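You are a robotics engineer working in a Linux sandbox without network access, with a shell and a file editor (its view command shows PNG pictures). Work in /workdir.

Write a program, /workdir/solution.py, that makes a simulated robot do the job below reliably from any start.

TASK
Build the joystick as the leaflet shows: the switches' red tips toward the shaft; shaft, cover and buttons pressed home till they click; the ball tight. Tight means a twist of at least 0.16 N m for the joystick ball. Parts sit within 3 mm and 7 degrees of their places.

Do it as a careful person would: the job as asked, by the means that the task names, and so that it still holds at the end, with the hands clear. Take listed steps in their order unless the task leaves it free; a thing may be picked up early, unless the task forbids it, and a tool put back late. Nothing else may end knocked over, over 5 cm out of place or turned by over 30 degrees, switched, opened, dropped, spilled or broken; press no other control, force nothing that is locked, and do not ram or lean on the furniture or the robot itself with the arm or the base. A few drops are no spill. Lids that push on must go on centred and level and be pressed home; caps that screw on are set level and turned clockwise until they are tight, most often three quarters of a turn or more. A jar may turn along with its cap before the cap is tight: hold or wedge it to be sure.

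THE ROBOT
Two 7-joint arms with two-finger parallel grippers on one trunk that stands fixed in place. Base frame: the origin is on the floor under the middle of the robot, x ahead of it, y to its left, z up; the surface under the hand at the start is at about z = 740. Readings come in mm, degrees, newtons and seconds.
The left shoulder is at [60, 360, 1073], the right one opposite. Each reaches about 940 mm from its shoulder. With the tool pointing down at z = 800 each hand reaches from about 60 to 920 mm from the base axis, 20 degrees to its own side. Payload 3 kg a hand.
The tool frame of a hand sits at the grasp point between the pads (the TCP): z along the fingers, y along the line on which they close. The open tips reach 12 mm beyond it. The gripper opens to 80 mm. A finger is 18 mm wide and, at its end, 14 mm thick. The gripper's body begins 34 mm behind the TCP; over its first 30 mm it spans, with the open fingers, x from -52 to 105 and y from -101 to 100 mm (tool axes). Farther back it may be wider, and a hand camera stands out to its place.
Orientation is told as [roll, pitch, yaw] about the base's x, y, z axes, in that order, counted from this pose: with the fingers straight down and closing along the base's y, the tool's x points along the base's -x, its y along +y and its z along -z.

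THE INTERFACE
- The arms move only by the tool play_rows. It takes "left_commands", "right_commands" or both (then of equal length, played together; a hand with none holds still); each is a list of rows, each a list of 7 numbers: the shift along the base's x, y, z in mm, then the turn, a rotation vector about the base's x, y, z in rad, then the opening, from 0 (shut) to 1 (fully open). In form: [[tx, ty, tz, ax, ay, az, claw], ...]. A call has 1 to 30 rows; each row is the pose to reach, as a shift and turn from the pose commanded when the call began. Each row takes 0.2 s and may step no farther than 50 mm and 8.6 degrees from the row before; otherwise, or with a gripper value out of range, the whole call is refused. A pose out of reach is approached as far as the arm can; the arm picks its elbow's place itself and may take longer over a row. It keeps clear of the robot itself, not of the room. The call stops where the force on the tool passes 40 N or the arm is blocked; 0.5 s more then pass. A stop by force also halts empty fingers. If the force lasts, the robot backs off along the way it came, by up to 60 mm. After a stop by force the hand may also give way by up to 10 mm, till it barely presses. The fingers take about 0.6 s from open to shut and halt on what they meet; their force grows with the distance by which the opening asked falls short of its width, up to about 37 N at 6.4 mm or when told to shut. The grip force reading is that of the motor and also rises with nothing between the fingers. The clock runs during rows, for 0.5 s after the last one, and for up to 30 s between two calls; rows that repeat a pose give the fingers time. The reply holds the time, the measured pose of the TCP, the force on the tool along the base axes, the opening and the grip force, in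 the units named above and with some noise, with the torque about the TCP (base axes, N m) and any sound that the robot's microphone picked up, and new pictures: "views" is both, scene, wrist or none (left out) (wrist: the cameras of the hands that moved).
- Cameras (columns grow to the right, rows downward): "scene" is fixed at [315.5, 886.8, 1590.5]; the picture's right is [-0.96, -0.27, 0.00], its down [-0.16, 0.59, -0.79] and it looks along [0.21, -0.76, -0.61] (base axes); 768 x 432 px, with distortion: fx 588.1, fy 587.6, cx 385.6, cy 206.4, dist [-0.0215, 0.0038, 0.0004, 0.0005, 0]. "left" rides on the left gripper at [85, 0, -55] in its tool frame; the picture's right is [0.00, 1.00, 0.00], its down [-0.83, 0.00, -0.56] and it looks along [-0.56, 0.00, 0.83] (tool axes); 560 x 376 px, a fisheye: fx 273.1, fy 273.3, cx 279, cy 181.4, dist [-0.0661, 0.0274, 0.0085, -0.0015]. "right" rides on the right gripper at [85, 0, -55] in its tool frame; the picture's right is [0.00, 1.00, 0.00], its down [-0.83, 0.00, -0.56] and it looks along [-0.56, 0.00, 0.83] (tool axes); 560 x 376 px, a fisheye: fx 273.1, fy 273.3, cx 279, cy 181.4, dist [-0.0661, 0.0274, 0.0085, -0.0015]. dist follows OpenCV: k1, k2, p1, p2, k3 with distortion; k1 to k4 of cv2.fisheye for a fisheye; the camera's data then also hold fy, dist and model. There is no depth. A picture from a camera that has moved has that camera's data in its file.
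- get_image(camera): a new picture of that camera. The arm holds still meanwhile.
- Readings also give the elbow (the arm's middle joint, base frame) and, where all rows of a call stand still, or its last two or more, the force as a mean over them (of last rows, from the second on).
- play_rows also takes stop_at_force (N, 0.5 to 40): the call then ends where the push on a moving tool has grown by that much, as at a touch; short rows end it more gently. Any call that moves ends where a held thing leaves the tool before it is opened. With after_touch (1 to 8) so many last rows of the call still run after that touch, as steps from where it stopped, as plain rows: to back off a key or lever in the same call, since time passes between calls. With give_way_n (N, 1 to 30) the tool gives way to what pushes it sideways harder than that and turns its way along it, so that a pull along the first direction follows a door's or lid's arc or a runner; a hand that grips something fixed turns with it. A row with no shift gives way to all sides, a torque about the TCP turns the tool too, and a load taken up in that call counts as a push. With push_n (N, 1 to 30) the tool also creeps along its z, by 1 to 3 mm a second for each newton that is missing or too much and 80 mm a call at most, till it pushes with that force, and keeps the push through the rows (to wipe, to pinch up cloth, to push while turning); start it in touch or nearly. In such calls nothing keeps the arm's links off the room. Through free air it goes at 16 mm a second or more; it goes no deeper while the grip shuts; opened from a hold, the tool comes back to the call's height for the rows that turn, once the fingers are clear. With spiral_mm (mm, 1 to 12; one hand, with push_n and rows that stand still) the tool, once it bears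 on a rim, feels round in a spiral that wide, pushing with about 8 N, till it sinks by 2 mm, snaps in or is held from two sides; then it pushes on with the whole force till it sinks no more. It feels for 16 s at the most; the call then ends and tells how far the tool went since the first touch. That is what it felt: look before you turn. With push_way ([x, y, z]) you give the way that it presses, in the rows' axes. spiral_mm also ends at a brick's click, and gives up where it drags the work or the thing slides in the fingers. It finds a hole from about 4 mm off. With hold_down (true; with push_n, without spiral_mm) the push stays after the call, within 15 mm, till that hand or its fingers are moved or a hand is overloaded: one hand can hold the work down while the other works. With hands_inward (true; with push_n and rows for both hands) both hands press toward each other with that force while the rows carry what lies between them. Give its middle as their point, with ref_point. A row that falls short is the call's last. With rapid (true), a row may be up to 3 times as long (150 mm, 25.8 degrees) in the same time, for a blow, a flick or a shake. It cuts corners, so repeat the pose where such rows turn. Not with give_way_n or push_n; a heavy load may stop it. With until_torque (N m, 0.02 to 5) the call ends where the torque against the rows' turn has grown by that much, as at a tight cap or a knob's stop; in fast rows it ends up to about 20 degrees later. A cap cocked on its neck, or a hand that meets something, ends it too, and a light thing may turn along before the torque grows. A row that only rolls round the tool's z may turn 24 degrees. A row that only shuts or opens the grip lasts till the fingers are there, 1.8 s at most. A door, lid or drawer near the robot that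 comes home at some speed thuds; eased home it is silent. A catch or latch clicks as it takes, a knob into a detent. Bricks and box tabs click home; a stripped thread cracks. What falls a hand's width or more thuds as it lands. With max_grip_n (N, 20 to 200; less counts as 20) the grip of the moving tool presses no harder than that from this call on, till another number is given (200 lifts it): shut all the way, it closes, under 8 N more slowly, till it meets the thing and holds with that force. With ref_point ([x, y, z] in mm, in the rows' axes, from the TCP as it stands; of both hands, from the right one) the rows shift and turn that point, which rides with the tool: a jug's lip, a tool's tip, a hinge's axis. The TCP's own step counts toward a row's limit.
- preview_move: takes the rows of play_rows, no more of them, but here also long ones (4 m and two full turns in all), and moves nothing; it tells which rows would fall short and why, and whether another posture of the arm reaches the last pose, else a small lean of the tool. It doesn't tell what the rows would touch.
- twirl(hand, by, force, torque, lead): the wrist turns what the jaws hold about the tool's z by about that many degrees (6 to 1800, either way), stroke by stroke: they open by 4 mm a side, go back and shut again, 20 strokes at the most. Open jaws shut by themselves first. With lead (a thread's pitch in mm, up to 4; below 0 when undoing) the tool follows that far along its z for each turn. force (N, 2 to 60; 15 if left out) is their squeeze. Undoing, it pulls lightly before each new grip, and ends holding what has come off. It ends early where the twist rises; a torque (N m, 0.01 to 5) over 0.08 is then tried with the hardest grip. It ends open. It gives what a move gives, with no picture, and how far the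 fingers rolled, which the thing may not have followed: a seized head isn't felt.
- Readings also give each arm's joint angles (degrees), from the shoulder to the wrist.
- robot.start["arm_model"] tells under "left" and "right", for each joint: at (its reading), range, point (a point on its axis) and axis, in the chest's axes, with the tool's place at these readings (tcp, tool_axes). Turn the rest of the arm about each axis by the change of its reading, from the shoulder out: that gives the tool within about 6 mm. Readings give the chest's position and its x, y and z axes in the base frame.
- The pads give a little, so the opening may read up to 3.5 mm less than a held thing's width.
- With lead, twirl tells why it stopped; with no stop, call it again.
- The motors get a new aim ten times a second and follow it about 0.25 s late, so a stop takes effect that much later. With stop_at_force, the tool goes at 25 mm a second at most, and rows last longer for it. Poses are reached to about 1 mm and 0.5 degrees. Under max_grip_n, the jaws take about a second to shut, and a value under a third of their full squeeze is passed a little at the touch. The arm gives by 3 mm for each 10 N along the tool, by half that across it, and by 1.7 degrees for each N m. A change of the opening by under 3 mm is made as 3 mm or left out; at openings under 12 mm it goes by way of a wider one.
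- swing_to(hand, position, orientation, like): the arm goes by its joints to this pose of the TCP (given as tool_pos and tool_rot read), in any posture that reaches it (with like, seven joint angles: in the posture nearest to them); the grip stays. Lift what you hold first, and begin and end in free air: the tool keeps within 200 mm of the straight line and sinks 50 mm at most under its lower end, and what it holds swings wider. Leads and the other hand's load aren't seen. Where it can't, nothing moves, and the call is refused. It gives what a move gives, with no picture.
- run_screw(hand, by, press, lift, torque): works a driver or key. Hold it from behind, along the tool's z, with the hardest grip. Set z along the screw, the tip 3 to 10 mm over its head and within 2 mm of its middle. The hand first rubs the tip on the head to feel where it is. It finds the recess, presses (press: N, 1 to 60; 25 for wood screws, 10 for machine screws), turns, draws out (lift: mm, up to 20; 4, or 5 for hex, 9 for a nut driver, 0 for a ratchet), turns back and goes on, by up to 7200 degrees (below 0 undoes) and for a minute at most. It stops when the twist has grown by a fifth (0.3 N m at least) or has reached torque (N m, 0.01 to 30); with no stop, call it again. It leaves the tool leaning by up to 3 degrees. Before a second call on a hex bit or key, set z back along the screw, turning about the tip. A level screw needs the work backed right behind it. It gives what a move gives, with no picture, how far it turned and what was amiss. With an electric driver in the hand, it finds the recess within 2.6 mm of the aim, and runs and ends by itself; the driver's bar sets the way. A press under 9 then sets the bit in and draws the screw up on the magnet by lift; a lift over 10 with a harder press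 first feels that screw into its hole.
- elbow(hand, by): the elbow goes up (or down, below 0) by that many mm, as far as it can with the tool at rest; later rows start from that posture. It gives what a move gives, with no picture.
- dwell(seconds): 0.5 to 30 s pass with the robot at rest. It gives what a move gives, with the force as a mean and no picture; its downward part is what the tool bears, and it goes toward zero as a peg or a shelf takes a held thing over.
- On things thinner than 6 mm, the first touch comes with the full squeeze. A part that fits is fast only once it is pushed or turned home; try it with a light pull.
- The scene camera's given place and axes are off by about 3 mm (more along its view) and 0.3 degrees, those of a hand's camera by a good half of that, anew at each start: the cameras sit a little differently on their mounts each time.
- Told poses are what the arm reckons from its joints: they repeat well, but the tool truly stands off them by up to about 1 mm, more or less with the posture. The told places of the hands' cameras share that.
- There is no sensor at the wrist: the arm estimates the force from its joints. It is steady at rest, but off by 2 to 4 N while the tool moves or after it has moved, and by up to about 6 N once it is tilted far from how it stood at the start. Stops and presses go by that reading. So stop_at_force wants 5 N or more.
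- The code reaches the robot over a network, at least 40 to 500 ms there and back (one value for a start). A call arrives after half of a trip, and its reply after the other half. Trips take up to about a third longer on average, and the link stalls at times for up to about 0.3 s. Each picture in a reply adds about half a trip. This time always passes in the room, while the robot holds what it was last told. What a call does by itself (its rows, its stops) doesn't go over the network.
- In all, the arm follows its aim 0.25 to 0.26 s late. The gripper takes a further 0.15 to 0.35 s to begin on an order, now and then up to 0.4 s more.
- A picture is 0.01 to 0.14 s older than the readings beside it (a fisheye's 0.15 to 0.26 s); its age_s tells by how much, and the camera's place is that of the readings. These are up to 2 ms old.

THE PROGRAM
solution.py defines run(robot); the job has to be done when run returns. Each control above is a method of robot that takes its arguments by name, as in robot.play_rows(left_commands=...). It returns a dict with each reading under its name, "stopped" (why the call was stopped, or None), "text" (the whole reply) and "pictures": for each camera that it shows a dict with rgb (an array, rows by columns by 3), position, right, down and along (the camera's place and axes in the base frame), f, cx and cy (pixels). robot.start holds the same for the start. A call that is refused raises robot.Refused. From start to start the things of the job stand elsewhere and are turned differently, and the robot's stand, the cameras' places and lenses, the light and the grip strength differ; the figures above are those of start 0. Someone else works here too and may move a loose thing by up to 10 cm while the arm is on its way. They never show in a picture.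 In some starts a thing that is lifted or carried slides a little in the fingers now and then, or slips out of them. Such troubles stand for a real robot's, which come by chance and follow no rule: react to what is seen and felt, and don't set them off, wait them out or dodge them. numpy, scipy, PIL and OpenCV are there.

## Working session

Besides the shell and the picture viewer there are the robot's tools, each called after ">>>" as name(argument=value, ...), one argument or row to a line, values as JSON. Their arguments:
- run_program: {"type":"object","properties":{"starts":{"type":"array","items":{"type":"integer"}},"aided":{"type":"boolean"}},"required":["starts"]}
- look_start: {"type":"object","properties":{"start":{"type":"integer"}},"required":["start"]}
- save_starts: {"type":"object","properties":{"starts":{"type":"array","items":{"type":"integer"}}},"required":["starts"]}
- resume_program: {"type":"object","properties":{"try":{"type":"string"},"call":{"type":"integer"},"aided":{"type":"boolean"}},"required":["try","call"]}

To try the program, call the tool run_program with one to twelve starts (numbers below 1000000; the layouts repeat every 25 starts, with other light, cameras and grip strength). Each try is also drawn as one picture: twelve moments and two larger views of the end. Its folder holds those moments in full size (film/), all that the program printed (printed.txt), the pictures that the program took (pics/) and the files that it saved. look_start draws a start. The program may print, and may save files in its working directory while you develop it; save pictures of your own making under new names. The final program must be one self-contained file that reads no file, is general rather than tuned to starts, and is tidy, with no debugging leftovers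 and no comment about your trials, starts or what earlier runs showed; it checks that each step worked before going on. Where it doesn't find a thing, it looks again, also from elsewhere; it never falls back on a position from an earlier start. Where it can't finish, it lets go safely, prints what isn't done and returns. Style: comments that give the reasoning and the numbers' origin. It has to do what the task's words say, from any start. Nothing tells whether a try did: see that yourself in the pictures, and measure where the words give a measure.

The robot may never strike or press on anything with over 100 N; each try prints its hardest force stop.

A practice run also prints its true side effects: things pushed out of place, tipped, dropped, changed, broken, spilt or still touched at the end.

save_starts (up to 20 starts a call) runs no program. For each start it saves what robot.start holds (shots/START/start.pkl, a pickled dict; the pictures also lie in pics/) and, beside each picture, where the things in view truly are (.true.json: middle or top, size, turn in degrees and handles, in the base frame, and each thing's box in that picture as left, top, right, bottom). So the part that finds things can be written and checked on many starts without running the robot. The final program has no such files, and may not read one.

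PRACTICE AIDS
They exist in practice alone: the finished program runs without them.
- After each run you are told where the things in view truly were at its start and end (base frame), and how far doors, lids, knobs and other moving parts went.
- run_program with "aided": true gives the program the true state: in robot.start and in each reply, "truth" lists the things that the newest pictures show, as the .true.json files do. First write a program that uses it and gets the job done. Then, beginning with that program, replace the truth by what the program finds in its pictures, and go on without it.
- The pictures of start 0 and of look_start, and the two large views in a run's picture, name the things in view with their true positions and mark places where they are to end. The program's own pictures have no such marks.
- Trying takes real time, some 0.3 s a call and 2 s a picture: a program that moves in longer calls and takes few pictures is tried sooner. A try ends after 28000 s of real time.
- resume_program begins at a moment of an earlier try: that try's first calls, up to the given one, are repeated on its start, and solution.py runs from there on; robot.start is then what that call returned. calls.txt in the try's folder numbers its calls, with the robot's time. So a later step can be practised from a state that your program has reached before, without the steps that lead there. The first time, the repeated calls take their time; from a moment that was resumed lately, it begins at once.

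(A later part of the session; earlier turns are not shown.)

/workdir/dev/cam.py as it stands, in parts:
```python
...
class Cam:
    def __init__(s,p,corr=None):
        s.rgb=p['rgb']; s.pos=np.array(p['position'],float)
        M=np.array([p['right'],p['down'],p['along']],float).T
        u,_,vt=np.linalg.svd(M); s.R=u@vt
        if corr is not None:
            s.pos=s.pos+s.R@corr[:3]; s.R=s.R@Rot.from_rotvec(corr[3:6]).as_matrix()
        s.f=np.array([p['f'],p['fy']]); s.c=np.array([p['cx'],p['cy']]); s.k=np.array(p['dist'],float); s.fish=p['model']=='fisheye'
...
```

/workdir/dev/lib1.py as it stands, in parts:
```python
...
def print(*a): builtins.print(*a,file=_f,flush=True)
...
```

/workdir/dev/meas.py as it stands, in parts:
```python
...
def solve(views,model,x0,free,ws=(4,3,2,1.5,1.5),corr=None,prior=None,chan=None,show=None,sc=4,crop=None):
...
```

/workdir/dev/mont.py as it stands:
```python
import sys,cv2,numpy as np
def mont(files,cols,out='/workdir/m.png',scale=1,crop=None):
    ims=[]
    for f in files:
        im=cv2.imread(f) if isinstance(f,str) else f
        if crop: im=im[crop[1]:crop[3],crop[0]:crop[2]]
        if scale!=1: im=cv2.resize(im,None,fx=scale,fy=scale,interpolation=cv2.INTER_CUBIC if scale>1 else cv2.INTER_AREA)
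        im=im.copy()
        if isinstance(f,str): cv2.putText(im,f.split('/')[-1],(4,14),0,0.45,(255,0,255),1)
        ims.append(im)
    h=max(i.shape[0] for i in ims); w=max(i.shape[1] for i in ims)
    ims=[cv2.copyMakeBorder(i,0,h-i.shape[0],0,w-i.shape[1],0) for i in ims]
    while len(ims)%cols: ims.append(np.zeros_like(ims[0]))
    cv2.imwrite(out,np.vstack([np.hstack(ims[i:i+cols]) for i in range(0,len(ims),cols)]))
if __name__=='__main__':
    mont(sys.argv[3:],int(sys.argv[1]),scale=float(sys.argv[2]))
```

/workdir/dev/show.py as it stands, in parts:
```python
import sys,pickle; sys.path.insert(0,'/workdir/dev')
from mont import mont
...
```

View /workdir/m.png

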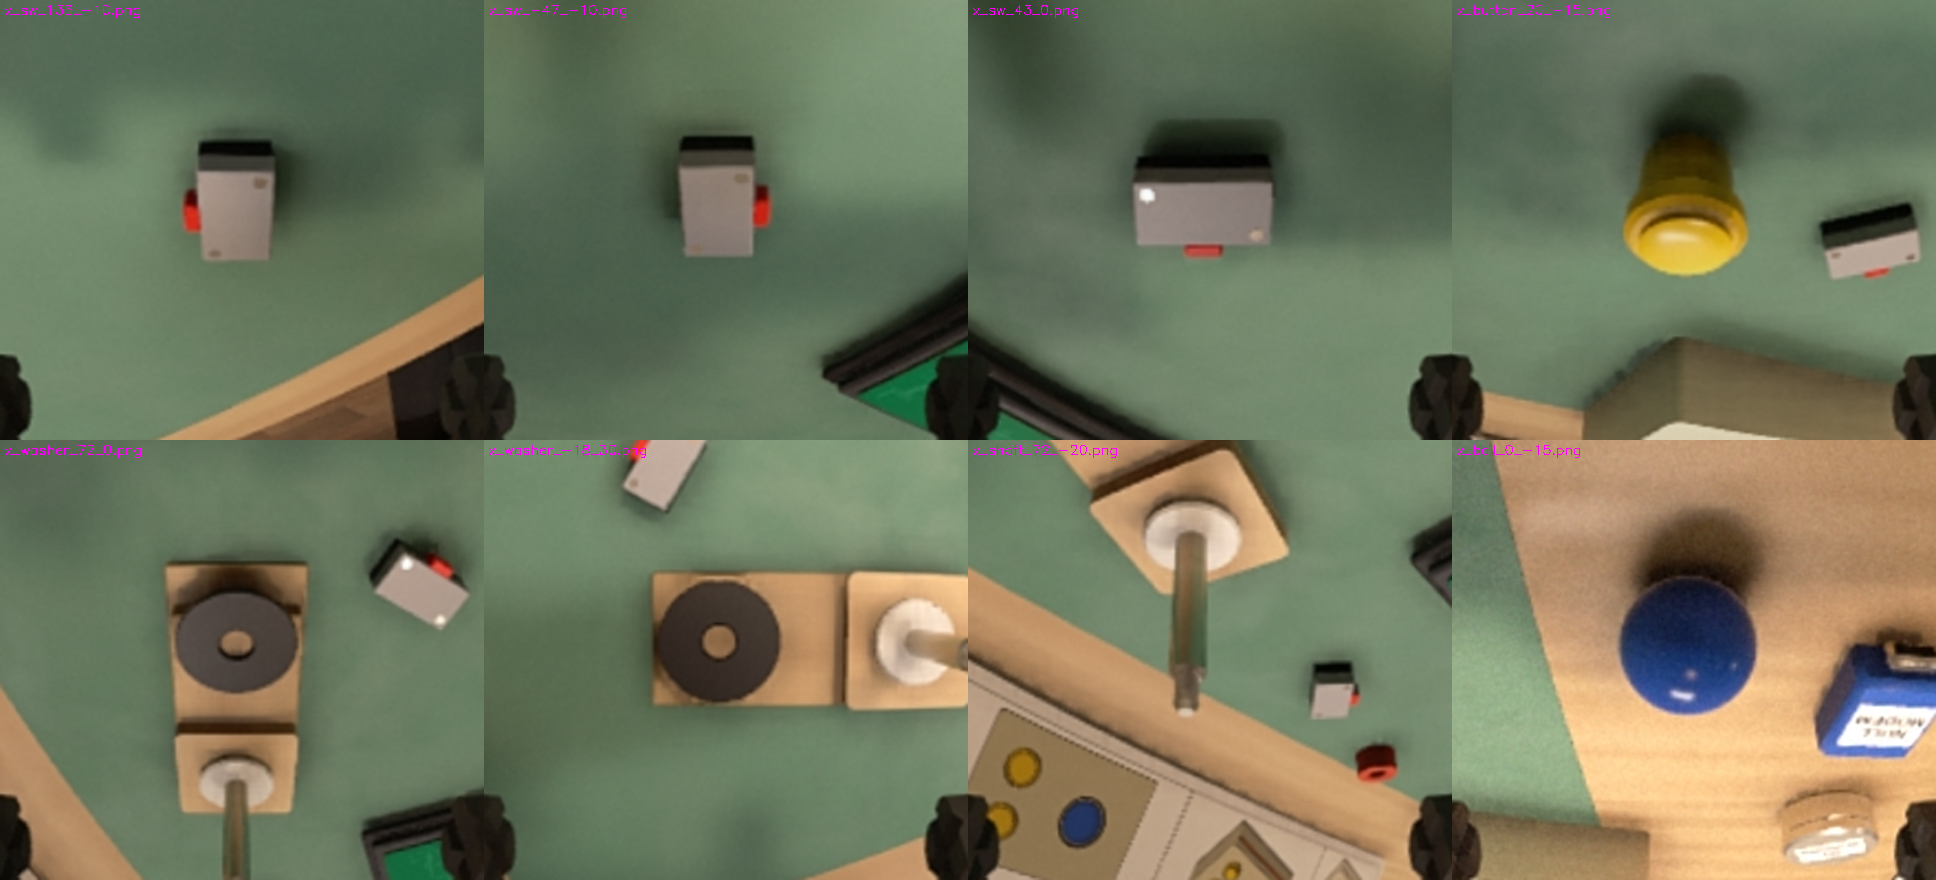

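```bash
mkdir -p /workdir/src; cd /workdir/src; cat > a_geometry.py <<'E'
"""Builds the joystick kit in the order of its leaflet.

The right hand does the assembly; the left one only fetches what the right cannot reach.
Every part is found in the hand cameras by fitting its edges, is measured again once it is
in the fingers, and is checked in its seat. Lengths are in mm, angles in degrees.
"""
from dataclasses import dataclass, field

import cv2
import numpy as np
from scipy import ndimage
from scipy.spatial.transform import Rotation

# ------------------------------------------------------------------------------ geometry

X, Y, Z = np.eye(3)


def unit(v):
    return v / (np.linalg.norm(v, axis=-1, keepdims=True) + 1e-12)


def wrap(angle, period=360):
    return (angle + period / 2) % period - period / 2


def turn(axis, angle):
    return Rotation.from_rotvec(np.radians(angle) * np.asarray(axis, float)).as_matrix()


def bearing(v):
    return np.degrees(np.arctan2(v[1], v[0]))


def apart(a, b):
    """Distance of two points, seen from above."""
    return np.hypot(a[0] - b[0], a[1] - b[1])


class Pose:
    """A rotation R and a position p. `a @ b` chains poses, `a @ points` maps points."""

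    def __init__(self, R=np.eye(3), p=(0, 0, 0)):
        self.R, self.p = R, np.array(p, float)

    def __matmul__(self, other):
        if isinstance(other, Pose):
            return Pose(self.R @ other.R, self.R @ other.p + self.p)
        return np.asarray(other, float) @ self.R.T + self.p

    def __add__(self, shift):
        return Pose(self.R, self.p + shift)

    @property
    def inverse(self):
        return Pose(self.R.T, -self.p @ self.R)

    @property
    def yaw(self):
        return bearing(self.R[:, 0])

    @property
    def tilt(self):
        return np.degrees(np.arccos(np.clip(self.R[2, 2], -1, 1)))

    def stepped(self, step, about):
        """This pose shifted by step[:3] and turned by the rotation vector step[3:]."""
        Q = Rotation.from_rotvec(step[3:]).as_matrix()
        return Pose(Q @ self.R, Q @ (self.p - about) + about + step[:3])


def upright(x=0, y=0, z=0, yaw=0):
    return Pose(turn(Z, yaw), (x, y, z))


@dataclass
class Solid:
    """A box or a cylinder along z: half its size in x and y, and its span in z."""
    half: tuple
    span: tuple
    at: tuple = (0, 0)
    round: bool = False

    def hides(self, start, eye, grow=0.0):
        """Which of the lines of sight from `start` to `eye` pass through the solid."""
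        o = start - (*self.at, sum(self.span) / 2)
        d = unit(eye - start) + 1e-9
        half = np.array([*self.half, (self.span[1] - self.span[0]) / 2]) + grow
        near, far = -o / d - half / abs(d), -o / d + half / abs(d)
        if self.round:
            a = d[:, 0] ** 2 + d[:, 1] ** 2
            middle = -(o[:, 0] * d[:, 0] + o[:, 1] * d[:, 1]) / a
            chord = middle ** 2 - (o[:, 0] ** 2 + o[:, 1] ** 2 - half[0] ** 2) / a
            chord = np.sign(chord) * np.sqrt(abs(chord))
            near[:, 0], far[:, 0] = middle - chord, middle + chord
        return far.min(1) > np.maximum(near.max(1), 0) + 0.5

    def skin(self, pitch):
        """Points on the surface, about `pitch` apart."""
        def spread(lo, hi):
            return np.linspace(lo, hi, int(np.ceil((hi - lo) / pitch)) + 1)
        x, y, z = np.meshgrid(spread(-self.half[0], self.half[0]),
                              spread(-self.half[1], self.half[1]), spread(*self.span))
        outer = np.ones(x.shape, bool)
        outer[1:-1, 1:-1, 1:-1] = False
        x, y, z = x[outer], y[outer], z[outer]
        if self.round:
            squeeze = np.maximum(abs(x), abs(y)) / (np.hypot(x, y) + 1e-9)
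            x, y = x * squeeze, y * squeeze
        return np.c_[x + self.at[0], y + self.at[1], z]


def box(half_x, half_y, z0, z1, x=0, y=0):
    return Solid((half_x, half_y), (z0, z1), (x, y))


def drum(r, z0, z1, x=0, y=0):
    return Solid((r, r), (z0, z1), (x, y), True)


def hand_solids(opening):
    """The gripper in its tool frame, from the data sheet and from the other hand's camera:
    finger tips, finger links, body, the drive behind it, the camera and the wrist."""
    fingers = [box(half_x, depth / 2, z0, z1, y=side * (opening + depth) / 2)
               for side in (-1, 1)
               for half_x, depth, z0, z1 in ((9.5, 14, -6, 12), (11, 21, -16, -6),
                                             (11, 27, -35, -16))]
    return fingers + [box(23, 103, -60, -34), box(32, 103, -130, -60),
                      box(14, 20, -82, -44, x=-41), box(22, 16, -85, -42, x=92),
                      drum(50, -260, -130)]

E
cat > b_parts.py <<'E'

# --------------------------------------------------------------------------- the kit's parts
# Sizes were measured on the kit with the hand cameras. A part's frame has its origin in the
# middle of its underside, and z up as it sits in the finished joystick.

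# Colour mixes (R, G, B) that are high on a part and low on the mat and on the wooden top.
ANY = (0, 0, 0)  # no colour of its own: any change counts as an edge
WHITE, GREEN, DARK = (1, 0, 0), (0, 1, 0), (-0.6, -0.6, 0)
RED, YELLOW, BLUE = (0.8, -1, 0), (0.4, 0.4, -1.2), (-0.5, -0.3, 1)


def edge_rows(points, along, face_a, face_b, tone, crease):
    """Edge samples: place, direction, the normals of the two faces that meet there, the colour
    inside the outline, and whether the edge also shows where both faces are in view."""
    columns = (points, along, face_a, face_b, tone, [crease])
    return np.hstack([np.broadcast_to(c, (len(points), np.shape(c)[-1])) for c in columns])


def line(a, b, face_a, face_b, tone=ANY, crease=False, trim=1.5):
    a, b = np.array(a, float), np.array(b, float)
    length = np.linalg.norm(b - a)
    t = np.linspace(trim, length - trim, int(np.clip(length / 2, 3, 16)))
    return edge_rows(a + t[:, None] * unit(b - a), unit(b - a), face_a, face_b, tone, crease)


def frame(half_x, half_y, z, tone=ANY, crease=False, x=0, y=0, face=1, trim=1.5, wall=1):
    """The four edges of a box's top (face 1) or bottom (-1), or of a square hole (wall -1)."""
    middle = np.array([x, y, z])
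    return np.vstack([line(middle + s * out * a - along * b, middle + s * out * a + along * b,
                           wall * s * out, face * Z, tone, crease, trim)
                      for out, along, a, b in ((X, Y, half_x, half_y), (Y, X, half_y, half_x))
                      for s in (-1, 1)])


def rim(r, z, tone=ANY, crease=False, x=0, y=0, face=1, wall=1):
    """The edge of a cylinder's top (face 1) or bottom (-1), or of a bore (wall -1)."""
    a = np.linspace(0, 2 * np.pi, int(np.clip(3 * r, 16, 48)), endpoint=False)
    out = np.c_[np.cos(a), np.sin(a), 0 * a]
    return edge_rows(out * r + (x, y, z), np.cross(Z, out), wall * out, face * Z, tone, crease)


def ring_edges(r, bore, height, tone):
    return [edges for z, face in ((height, 1), (0, -1))
            for edges in (rim(r, z, tone, face=face), rim(bore, z, ANY, True, face=face, wall=-1))]


@dataclass(eq=False)
class Kind:
    """What a part looks like and how much room it takes."""
    name: str
    solids: list
    edges: list
    spot: tuple  # a patch of one colour by which the part is noticed: place, radius, log-colour
    flanks: list = field(default_factory=list)  # (radius, z0, z1, tone) of its round sides
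    sphere: tuple = None  # (radius, z of the middle, tone)
    symmetry: float = 0  # it looks the same after this turn about z; 0: after any turn
    count: int = 1

    def __post_init__(self):
        self.edges = np.vstack(self.edges) if self.edges else np.zeros((0, 16))
        self.skin = np.vstack([solid.skin(3) for solid in self.solids])
        self.middle = (self.skin.min(0) + self.skin.max(0)) / 2
        self.radius = np.linalg.norm(self.skin[:, :2] - self.middle[:2], axis=1).max()

    def outline(self, eye):
        """The edges that show from `eye`, in the part's frame: place, direction, outward
        direction and tone."""
        sight = unit(eye - self.edges[:, :3])
        a, b = self.edges[:, 6:9], self.edges[:, 9:12]
        a_seen, b_seen = (np.sum(n * sight, 1) > 0.05 for n in (a, b))
        crease = a_seen & b_seen
        rows = np.c_[self.edges[:, :6], a + b, self.edges[:, 12:15] * ~crease[:, None]]
        rows = [rows[(a_seen ^ b_seen) | (crease & (self.edges[:, 15] > 0))]]
        level = np.hypot(eye[0], eye[1])
        for r, z0, z1, tone in self.flanks:
            if level > r + 0.3 * abs(eye[2]):
                for side in (-1, 1):
                    out = turn(Z, bearing(eye) + side * np.degrees(np.arccos(r / level))) @ X
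                    rows.append([[*(out * r + Z * z), *Z, *out, *tone]
                                 for z in np.linspace(z0 + 1, z1 - 1, int(min(12, (z1 - z0) / 2)))])
        if self.sphere:
            r, z, tone = self.sphere
            w, sink = unit(eye - Z * z), r / np.linalg.norm(eye - Z * z)
            u = unit(np.cross(w, (0.6, 0.8, 0.01)))
            a = np.linspace(0, 2 * np.pi, 48, endpoint=False)[:, None]
            across = u * np.cos(a) + np.cross(w, u) * np.sin(a)
            out = across * np.sqrt(1 - sink ** 2) + w * sink
            rows.append(np.c_[out * r + Z * z, np.cross(w, across), out, np.tile(tone, (48, 1))])
            rows = np.vstack(rows)
        else:
            rows = np.vstack(rows)
            start = rows[:, :3] + 0.3 * rows[:, 6:9] * (1, 1, 0) + 0.3 * unit(eye - rows[:, :3])
            rows = rows[~np.any([s.hides(start, eye, -0.3) for s in self.solids], 0)]
        return rows[:, :3], rows[:, 3:6], rows[:, 6:9], rows[:, 9:12]


# The base's frame is under its socket, with x toward the buttons' end.
BOARD_Z, BRACKET_Z, SOCKET_Z, SOCKET_OFFSET = 15.0, 18.6, 20.8, 24.0
POCKET_R = 27.15  # from the socket to the middle of a switch's pocket


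def bracket_edges():
    """The side walls of the four pockets: white on the green board."""
    rows = []
    for quarter in range(4):
        for side in (-1, 1):
            Q = turn(Z, 90 * quarter) @ np.diag([1, side, 1])
            for z, face in ((BRACKET_Z, Z), (BOARD_Z, -Z)):
                for a, b, out in (((18.9, 14.25), (35.4, 14.25), -Y), ((19.5, 16.6), (37.7, 16.6), Y),
                                  ((37.7, 10.5), (37.7, 16.6), X)):
                    rows.append(line(Q @ (*a, z), Q @ (*b, z), Q @ out, face, WHITE, trim=1))
    return rows


BASE = Kind('base', [box(76, 53, 0, BOARD_Z, x=SOCKET_OFFSET), drum(10.8, BOARD_Z, SOCKET_Z)],
            [*bracket_edges(), rim(10.8, SOCKET_Z, WHITE), rim(10.8, BOARD_Z, WHITE, face=-1),
             frame(5.2, 5.2, SOCKET_Z, WHITE, wall=-1, trim=1),
             frame(69.4, 45.3, BOARD_Z, GREEN, True, x=SOCKET_OFFSET, trim=6)],
            spot=((SOCKET_OFFSET, 0, BOARD_Z), 48, (-1, 1, 0)), symmetry=360)
# The red tip is on the switch's +y side.
SWITCH = Kind('switch', [box(14, 7.9, 0, 10.3), box(4, 1.7, 3, 8, y=9.6)],
              [frame(14, 7.9, 10.3, ANY, True), frame(4, 1.7, 8, RED, y=9.6, trim=0.8)],
              spot=((0, 0, 10.3), 9, (0, -1, 1)), symmetry=360, count=4)
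# From below: square foot, flange, rod, thread. The flange's underside is the origin.
SHAFT = Kind('shaft', [box(5, 5, -6.5, 0), drum(14, 0, 3.3), drum(4.5, 3.3, 49), drum(3, 49, 58)],
             [rim(14, 3.3, ANY), rim(14, 0, ANY, face=-1)],
             flanks=[(4.5, 16, 48, ANY), (3, 51, 58, ANY)],
             spot=((0, 0, 3.3), 13, (0, -1, 1)))
BUSH = Kind('bush', [drum(10.85, 0, 13.5)], ring_edges(10.85, 4.8, 13.5, RED),
            flanks=[(10.85, 0, 13.5, RED)], spot=((0, 0, 11), 11, (1, -1, 0)))
# The cover's frame is under its collar, with x toward the buttons' holes.
COVER_Z, COLLAR_Z, HOLES = 36.3, 47.0, ((66, 21), (66, -21))
COVER = Kind('cover', [box(76.2, 53.2, 0, COVER_Z, x=SOCKET_OFFSET), drum(20.8, COVER_Z, COLLAR_Z)],
             [frame(76.2, 53.2, COVER_Z, ANY, True, x=SOCKET_OFFSET, trim=8),
              rim(20.8, COLLAR_Z, DARK), rim(20.8, COVER_Z, DARK, face=-1),
              rim(8.2, COLLAR_Z, ANY, True, wall=-1),
              *[rim(12, COVER_Z, ANY, True, x, y, wall=-1) for x, y in HOLES]],
             spot=((0, 0, 44), 21, (-0.5, -0.5, 0)), symmetry=360)
BUTTON = Kind('button', [drum(11.6, 0, 18.5), drum(14.6, 18.5, 24), drum(11.4, 24, 27.5)],
              [rim(14.6, 24, YELLOW), rim(14.6, 18.5, YELLOW, face=-1),
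               rim(11.6, 0, YELLOW, face=-1)],
              flanks=[(11.6, 0, 16, YELLOW), (14.6, 18.5, 24, YELLOW)],
              spot=((0, 0, 22), 15, (0, 1, -1)), count=2)
WASHER = Kind('washer', [drum(18.95, 0, 3)], ring_edges(18.95, 5.05, 3, DARK),
              spot=((0, 0, 3), 19, (-0.5, -0.5, 0)))
SLEEVE = Kind('sleeve', [drum(7.9, 0, 12.3)], ring_edges(7.9, 5.1, 12.3, BLUE),
              flanks=[(7.9, 0, 12.3, BLUE)], spot=((0, 0, 10), 8, (-1, 0, 1)))
BALL = Kind('ball', [drum(17.5, 0, 26), drum(13, 26, 33)], [], sphere=(17.5, 15.5, BLUE),
            spot=((0, 0, 15.5), 18, (-1, 0, 1)))
# The wooden block holds the shaft in a pedestal at its origin and the washer on a ridge.
BLOCK_Z, RIDGE_X = 11.0, 63.0
BLOCK = Kind('block', [box(22, 22, 0, BLOCK_Z), box(32, 21, 0, 3, x=53),
                       box(9, 20, 3, BLOCK_Z, x=RIDGE_X)],
             [frame(22, 22, BLOCK_Z, ANY, True, trim=5),
              *[line((25, 21 * s, 3), (84, 21 * s, 3), s * Y, Z, ANY, True) for s in (-1, 1)],
              line((84, -21, 3), (84, 21, 3), X, Z, ANY, True)],
             spot=((RIDGE_X, 0, BLOCK_Z + 3), 19, (-0.5, -0.5, 0)), symmetry=360)


@dataclass(eq=False)
class Thing:
    kind: Kind
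    pose: Pose
    score: float = 1.0  # the share of its edges that the pictures bear out
    seated: bool = False

    @property
    def middle(self):
        return self.pose @ self.kind.middle

E
cat > c_vision.py <<'E'

# -------------------------------------------------------------------------------- seeing

LENS_CIRCLE = 270  # px from the picture's middle; the fisheye's corners are black
EDGE_CONTRAST = 0.02  # least change per px, as a share of the brightness, that is an edge


class View:
    """One picture of a hand camera, with what hides things in it."""

    def __init__(self, picture, mount, tool, opening):
        self.rgb = picture['rgb'].astype(np.float32)
        u, _, vt = np.linalg.svd(np.array([picture[k] for k in ('right', 'down', 'along')]).T)
        self.told = Pose(u @ vt, picture['position'])
        self.pose = self.told @ mount
        self.focal = np.array([picture['f'], picture['fy']])
        self.centre = np.array([picture['cx'], picture['cy']])
        self.dist = picture['dist']
        self.tool = tool
        self.hand = hand_solids(opening)[:7]

    def stretch(self, angle):
        return 1 + angle ** 2 * np.polyval(self.dist[::-1], angle ** 2)

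    def pixels(self, points):
        q = (points - self.pose.p) @ self.pose.R
        r = np.hypot(q[..., 0], q[..., 1]) + 1e-9
        angle = np.minimum(np.arctan2(r, q[..., 2]), 1.4)
        return q[..., :2] * (angle * self.stretch(angle) / r)[..., None] * self.focal + self.centre

    def sample(self, uv, how=cv2.INTER_LINEAR):
        uv = uv.astype(np.float32)
        return cv2.remap(self.rgb, uv[..., 0], uv[..., 1], how, borderMode=cv2.BORDER_REPLICATE)

    def shows(self, points, others=()):
        """Which points are in the picture, and behind neither the hand nor one of `others`."""
        uv = self.pixels(points)
        seen = ((np.linalg.norm(uv - self.centre, axis=1) < LENS_CIRCLE)
                & np.all((uv > 4) & (uv < np.array(self.rgb.shape[1::-1]) - 5), axis=1))
        for pose, solids, grow in [(self.tool, self.hand, 1.5),
                                   *[(t.pose, t.kind.solids, 0.4) for t in others]]:
            start, eye = pose.inverse @ points[seen], pose.inverse @ self.pose.p
            seen[seen] = ~np.any([s.hides(start, eye, grow) for s in solids], 0)
        return seen

    def outline(self, kind, pose):
        """A part's edges: their places, pixels, outward normals in the picture, and tones."""
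        points, along, out, tones = kind.outline(pose.inverse @ self.pose.p)
        points = pose @ points
        uv = self.pixels(points)
        normal = unit(self.pixels(points + 0.1 * along @ pose.R.T) - uv)[:, ::-1] * (1, -1)
        outward = self.pixels(points + 0.1 * out @ pose.R.T) - uv
        return points, uv, normal * np.sign(np.sum(normal * outward, 1))[:, None], tones

    def measure(self, kind, pose, reach, others=()):
        """Looks for each edge within `reach` px. Returns the edges' places, how many px each
        moves per mm, how far off it was found, how clearly, and the share that is in view."""
        points, uv, normal, tones = self.outline(kind, pose)
        seen = self.shows(points, others)
        if not seen.any():
            return np.zeros((0, 3)), np.zeros((0, 3)), np.zeros(0), np.zeros(0), 0.0
        points, uv, normal, tones = points[seen], uv[seen], normal[seen], tones[seen]
        steps = np.arange(-reach - 2, reach + 2.01, 0.25)
        across = uv[:, None] + steps[:, None] * normal[:, None]
        along = normal[:, None, ::-1] * (1, -1)
        profile = sum(self.sample(across + k * along, cv2.INTER_CUBIC) for k in (-0.7, 0, 0.7)) / 3
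        slope = 4 * ndimage.gaussian_filter1d(profile, 2, axis=1, order=1)
        strength = edge_strength(-slope, tones[:, None]) / (profile.mean((1, 2))[:, None] + 30)
        # Of two edges of like strength, the one nearer to where the model has it wins.
        peak = np.argmax((strength * (1 - 0.3 * abs(steps) / reach))[:, 8:-8], axis=1) + 8
        rows = np.arange(len(peak))
        peak += np.sign(strength[rows, peak + 1] - strength[rows, peak - 1]).astype(int) * (
            strength[rows, peak] < np.maximum(strength[rows, peak - 1], strength[rows, peak + 1]))
        before, top, after = (strength[rows, peak + k] for k in (-1, 0, 1))
        miss = steps[peak] + 0.125 * np.clip(
            (before - after) / np.minimum(before - 2 * top + after, -1e-9), -2, 2)
        clear = (top >= np.maximum(before, after)) * np.clip(top / EDGE_CONTRAST - 1, 0, 1)
        gain = np.stack([np.sum((self.pixels(points + 0.1 * axis) - uv) * normal, 1) * 10
                         for axis in (X, Y, Z)], axis=1)
        return points, gain, miss, clear, seen.mean()


def edge_strength(change, tones):
    """How much of a change in colour, outside to inside, speaks for an edge of these tones."""
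    return np.where(tones.any(-1), np.sum(change * tones, -1),
                    np.linalg.norm(change, axis=-1) / np.sqrt(3))


def robust_step(rows, miss, clear, reach, spread, offset):
    """A Gauss-Newton step that discounts stray edges. `spread` is how far each unknown may lie
    from its first guess (0: it is known), and `offset` how far it has gone already."""
    free = spread > 0
    rows, prior = rows[:, free], 1 / spread[free] ** 2
    step = np.zeros(free.sum())
    for _ in range(4):
        # Neighbouring samples of an edge share their errors, so each counts as good to 1 px.
        weight = clear / (1 + ((miss - rows @ step) / (0.3 * reach)) ** 2)
        step = np.linalg.solve(rows.T * weight @ rows + np.diag(prior),
                               rows.T @ (weight * miss) - prior * offset[free])
    full = np.zeros(len(spread))
    full[free] = step
    return full


def fit(views, kind, pose, shift=(8, 8, 0), twist=(0, 0, 10), reaches=(4, 3, 2, 1.5), others=(),
        axes=np.eye(3)):
    """Moves a part's model onto its edges in the views, by about `shift` along `axes` and
    `twist` about them at the most. Returns the part with its score."""
    spread = np.r_[shift, np.radians(twist)]
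    offset = np.zeros(6)
    for reach in reaches:
        found = [view.measure(kind, pose, reach, others) for view in views]
        points, gain, miss, clear = (np.concatenate([f[k] for f in found]) for k in range(4))
        if len(points) < 8 or max(f[4] for f in found) < 0.25:
            return Thing(kind, pose, 0.0)
        middle = pose @ kind.middle
        rows = np.c_[gain @ axes, np.cross(points - middle, gain) @ axes]
        step = robust_step(rows, miss, clear, reach, spread, offset)
        offset += step
        pose = pose.stepped(np.r_[axes @ step[:3], axes @ step[3:]], middle)
    return Thing(kind, pose, float(np.mean(clear * (abs(miss - rows @ step) < 0.8))))


def calibrate(views, base):
    """Finds how the camera truly sits on its mount. A fault of the mount turns along with the
    hand and the base does not, so views of the base from several sides tell them apart."""
    spread = np.r_[5, 5, 5, 0, 0, 0.1, 2, 2, 2, np.radians([0.25] * 3)]
    mount, offset = Pose(), np.zeros(12)
    for reach in (6, 5, 4, 3, 2, 1.5, 1.5):
        rows, misses, clears = [], [], []
        for view in views:
            view.pose = view.told @ mount
            points, gain, miss, clear, _ = view.measure(BASE, base, reach)
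            rows.append(np.c_[gain, np.cross(points - base.p, gain), -gain @ view.pose.R,
                              -np.cross(points - view.pose.p, gain) @ view.pose.R])
            misses.append(miss)
            clears.append(clear)
        step = robust_step(np.vstack(rows), np.concatenate(misses), np.concatenate(clears),
                           reach, spread, offset)
        offset += step
        base = base.stepped(step[:6], base.p)
        mount = mount @ Pose().stepped(step[6:], np.zeros(3))
    for view in views:
        view.pose = view.told @ mount
    return mount, base


def search(view, kind, pose, pivot, span):
    """The best of a coarse grid of turns about the vertical through `pivot` and of shifts of up
    to `span`: a start from which the fit finds its way."""
    px_per_mm = view.focal[0] / np.linalg.norm(pivot - view.pose.p)
    blur = 2.5  # px to either side of an edge at which its colours are compared
    grid = np.arange(-span, span + 0.1, span / np.ceil(span * px_per_mm / blur))
    shifts = np.array([(x, y, 0) for x in grid for y in grid])
    reach = kind.radius + apart(kind.middle, kind.spot[0])
    turns = np.arange(0, kind.symmetry or 1, min(12, np.degrees(2 * blur / px_per_mm / reach)))
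    best = (-np.inf, pose)
    for angle in turns:
        turned = pose.stepped(np.r_[0, 0, 0, Z * np.radians(angle)], pivot)
        points, uv, normal, tones = view.outline(kind, turned)
        uv = uv + (view.pixels(pivot + shifts) - view.pixels(pivot))[:, None]
        inside, outside = view.sample(uv - blur * normal), view.sample(uv + blur * normal)
        contrast = edge_strength(inside - outside, tones) / ((inside + outside).mean(-1) + 60)
        merit = np.clip(contrast * 10, -0.5, 1).mean(1)
        if merit.max() > best[0]:
            best = (merit.max(), turned + shifts[merit.argmax()])
    return best[1]


class TopView:
    """A view redrawn as a map of a level plane, in the logarithms of its colours: their
    differences hardly change with the light or with a camera's colour cast."""
    CELL = 2.0

    def __init__(self, view, z, xs, ys, others=()):
        self.view, self.z = view, z
        self.points = np.stack([*np.meshgrid(xs, ys, indexing='ij'),
                                np.full((len(xs), len(ys)), z)], axis=-1)
        self.colour = np.log(view.sample(view.pixels(self.points)) + 8)
        coarse = self.points[::2, ::2]
        seen = view.shows(coarse.reshape(-1, 3), others).reshape(coarse.shape[:2])
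        self.seen = np.kron(ndimage.binary_erosion(seen), np.ones((2, 2), bool))[:len(xs), :len(ys)]

    def spots(self, radius, mix, least):
        """Places where a disc stands out from the ring round it, the clearest first."""
        cells = radius / self.CELL
        r = np.hypot(*np.ogrid[-int(1.5 * cells + 1):int(1.5 * cells + 1) + 1,
                               -int(1.5 * cells + 1):int(1.5 * cells + 1) + 1])
        tone, seen = self.colour @ np.float32(mix), self.seen.astype(np.float32)
        means, known = [], self.seen
        for patch in (r < 0.9 * cells, (r > 1.15 * cells) & (r < 1.5 * cells + 1)):
            patch = np.float32(patch / patch.sum())
            share = cv2.filter2D(seen, -1, patch, borderType=cv2.BORDER_CONSTANT)
            means.append(cv2.filter2D(tone * seen, -1, patch, borderType=cv2.BORDER_CONSTANT)
                         / (share + 1e-6))
            known = known & (share > 0.6)
        merit = (means[0] - means[1]) * known
        peaks = (merit > least) & (merit == ndimage.maximum_filter(merit, int(2 * cells) | 1))
        order = np.argsort(-merit[peaks])
        return self.points[peaks][order], merit[peaks][order]

E
cat > ../dev/build.sh <<'E'
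#!/bin/bash
cd /workdir; cat src/[a-y]_*.py > dev/main.py
E
chmod +x ../dev/build.sh; ../dev/build.sh; cd /workdir; cat > dev/util.py <<'E'
import sys,pickle,json; sys.path.insert(0,'/workdir/dev')
from main import *
from mont import mont
CAMPOSE=Pose(np.array([[0,1,0],[-0.827,0,-0.562],[-0.562,0,0.827]]).T,(85,0,-55))
u_,_,v_=np.linalg.svd(CAMPOSE.R); CAMPOSE.R=u_@v_
def mkview(p,mount=Pose(),w=80):
    v=View(p,mount,None,w); v.tool=v.told@CAMPOSE.inverse; return v
def draw(v,things,sc=3,pad=25,others=(),full=False,label=''):
    uvs=[];oks=[]
    for t in things:
        P,uv,n,tn=v.outline(t.kind,t.pose); s=v.shows(P,others); uvs.append(uv); oks.append(s)
    uv=np.vstack(uvs) if uvs else np.zeros((0,2)); ok=np.concatenate(oks) if oks else []
    if full: lo=np.array([0,0]); hi=np.array([560,376])
    else: lo=np.clip(uv.min(0)-pad,0,(540,356)).astype(int); hi=np.clip(uv.max(0)+pad,(20,20),(560,376)).astype(int)
    im=cv2.resize(v.rgb[lo[1]:hi[1],lo[0]:hi[0],::-1].astype(np.uint8),None,fx=sc,fy=sc,interpolation=cv2.INTER_CUBIC)
    for u,o in zip(uv,ok): cv2.circle(im,tuple(np.round((u-lo+0.5)*sc-0.5).astype(int).tolist()),1 if sc>1.5 else 0,(255,255,0) if o else (255,0,255),-1)
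    if label: cv2.putText(im,label,(3,12),0,0.4,(255,255,255))
    return im
def ps(t): return f'{t.kind.name} ({t.pose.p[0]:.2f},{t.pose.p[1]:.2f},{t.pose.p[2]:.2f}) yaw {t.pose.yaw:.1f} tilt {t.pose.tilt:.1f} s={t.score:.2f}'
E
cat > dev/t3.py <<'E'
from util import *
import time
log=pickle.load(open('runs/005_start0/log.pkl','rb'))
def V(s,m=Pose()): return [mkview(p,m) for n,p,r in log if n.startswith(s)]
vs=V('base'); t0=time.time()
m,b=calibrate(vs,upright(630,-106,740,-90)); print(time.time()-t0, m.p,np.degrees(Rotation.from_matrix(m.R).as_rotvec()),b.p,b.yaw)
ims=[]
for v in vs:
    t=fit([v],BASE,b,(8,8,3)); print(ps(t))
ims+=[draw(v,[Thing(BASE,b)],2,8) for v in vs[:3]]
for n,k,p in [('sw',SWITCH,upright(498,-168,740,-47)),('bush',BUSH,upright(774,-78,740)),('sleeve',SLEEVE,upright(535,-407,740)),('washer',WASHER,upright(702,-324,751)),('washer',BLOCK,upright(721,-264,740,-108)),('shaft',SHAFT,upright(721,-264,751)),('button',BUTTON,upright(605,16,740)),('ball',BALL,upright(562,214,740)),('cover',COVER,upright(753.2,87.3,740,81))]:
    vs=V(n,m if n not in('ball','cover') else Pose()); t=fit(vs,k,p,(8,8,3),(0,0,10 if k.symmetry else 0),(6,4,3,2,1.5)); print(ps(t))
    for v in vs: print('    ',ps(fit([v],k,t.pose,(8,8,0),(0,0,10 if k.symmetry else 0))))
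    ims+=[draw(v,[t],3 if k.radius<40 else 1.5,8) for v in vs[:3]]
mont(ims[:3],3,out='m2.png'); mont(ims[3:],7); mont([cv2.imread('m2.png'),cv2.imread('m.png')],1)
E
python3 dev/t3.py
```

```text
0.2621285915374756 [ 0.53414528  0.46299806 -1.3600217 ] [ 0.21721715  0.2320486  -0.00269164] [ 629.80139295 -105.16669881  740.75646299] -90.04121567509685
base (629.79,-105.09,740.81) yaw -90.0 tilt 0.0 s=0.81
base (629.89,-105.34,740.90) yaw -90.0 tilt 0.0 s=0.79
base (630.04,-105.54,740.23) yaw -90.1 tilt 0.0 s=0.70
base (630.00,-105.32,740.44) yaw -90.1 tilt 0.0 s=0.62
base (629.68,-104.82,741.09) yaw -90.0 tilt 0.0 s=0.82
base (630.26,-104.66,739.65) yaw -90.1 tilt 0.0 s=0.58
base (629.68,-105.26,741.21) yaw -90.1 tilt 0.0 s=0.77
base (629.85,-105.25,740.78) yaw -90.0 tilt 0.0 s=0.83
base (629.99,-105.18,741.00) yaw -90.0 tilt 0.0 s=0.74
base (629.30,-105.24,739.87) yaw -89.9 tilt 0.0 s=0.81
base (629.73,-105.09,740.98) yaw -90.1 tilt 0.0 s=0.81
switch (497.16,-168.55,741.28) yaw -46.6 tilt 0.0 s=0.82
     switch (497.30,-168.49,741.28) yaw -47.0 tilt 0.0 s=0.88
     switch (497.12,-168.52,741.28) yaw -46.1 tilt 0.0 s=0.85
     switch (497.17,-168.47,741.28) yaw -47.4 tilt 0.0 s=0.90
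     switch (497.09,-168.55,741.28) yaw -45.8 tilt 0.0 s=0.88
bush (773.41,-77.14,740.64) yaw 0.0 tilt 0.0 s=0.83
     bush (773.53,-77.16,740.64) yaw 0.0 tilt 0.0 s=0.81
     bush (773.37,-77.15,740.64) yaw 0.0 tilt 0.0 s=0.90
     bush (773.47,-77.08,740.64) yaw 0.0 tilt 0.0 s=0.80
sleeve (534.70,-406.72,740.81) yaw 0.0 tilt 0.0 s=0.58
     sleeve (534.84,-406.72,740.81) yaw 0.0 tilt 0.0 s=0.55
     sleeve (534.66,-406.78,740.81) yaw 0.0 tilt 0.0 s=0.62
     sleeve (534.56,-406.62,740.81) yaw 0.0 tilt 0.0 s=0.68
washer (701.64,-323.82,751.10) yaw 0.0 tilt 0.0 s=0.83
     washer (701.85,-323.73,751.10) yaw 0.0 tilt 0.0 s=0.81
     washer (701.50,-323.80,751.10) yaw 0.0 tilt 0.0 s=0.66
     washer (701.54,-323.86,751.10) yaw 0.0 tilt 0.0 s=0.94
block (721.31,-264.05,739.60) yaw -108.5 tilt 0.0 s=0.71
     block (721.43,-264.41,739.60) yaw -108.4 tilt 0.0 s=0.80
     block (721.27,-263.79,739.60) yaw -108.4 tilt 0.0 s=0.73
     block (721.23,-263.87,739.60) yaw -108.4 tilt 0.0 s=0.68
shaft (721.52,-264.02,754.25) yaw 0.0 tilt 0.0 s=0.67
     shaft (721.42,-263.98,754.25) yaw 0.0 tilt 0.0 s=0.66
     shaft (721.57,-264.03,754.25) yaw 0.0 tilt 0.0 s=0.70
     shaft (721.71,-263.90,754.25) yaw 0.0 tilt 0.0 s=0.57
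     shaft (721.38,-263.99,754.25) yaw 0.0 tilt 0.0 s=0.88
button (604.88,16.22,740.63) yaw 0.0 tilt 0.0 s=0.35
     button (605.10,17.20,740.63) yaw 0.0 tilt 0.0 s=0.39
     button (604.79,16.04,740.63) yaw 0.0 tilt 0.0 s=0.93
     button (605.81,16.25,740.63) yaw 0.0 tilt 0.0 s=0.47
ball (563.42,212.86,740.65) yaw 0.0 tilt 0.0 s=0.70
     ball (563.51,212.85,740.65) yaw 0.0 tilt 0.0 s=0.75
     ball (563.40,212.79,740.65) yaw 0.0 tilt 0.0 s=0.65
     ball (563.33,212.93,740.65) yaw 0.0 tilt 0.0 s=0.67
cover (754.00,86.21,740.76) yaw 81.4 tilt 0.0 s=0.68
     cover (754.11,86.17,740.76) yaw 81.4 tilt 0.0 s=0.94
     cover (754.03,86.05,740.76) yaw 81.4 tilt 0.0 s=0.96
     cover (754.01,86.22,740.76) yaw 81.5 tilt 0.0 s=0.97
     cover (752.61,87.23,740.76) yaw 81.3 tilt 0.0 s=0.91
     cover (752.78,87.42,740.76) yaw 81.4 tilt 0.0 s=0.96
```

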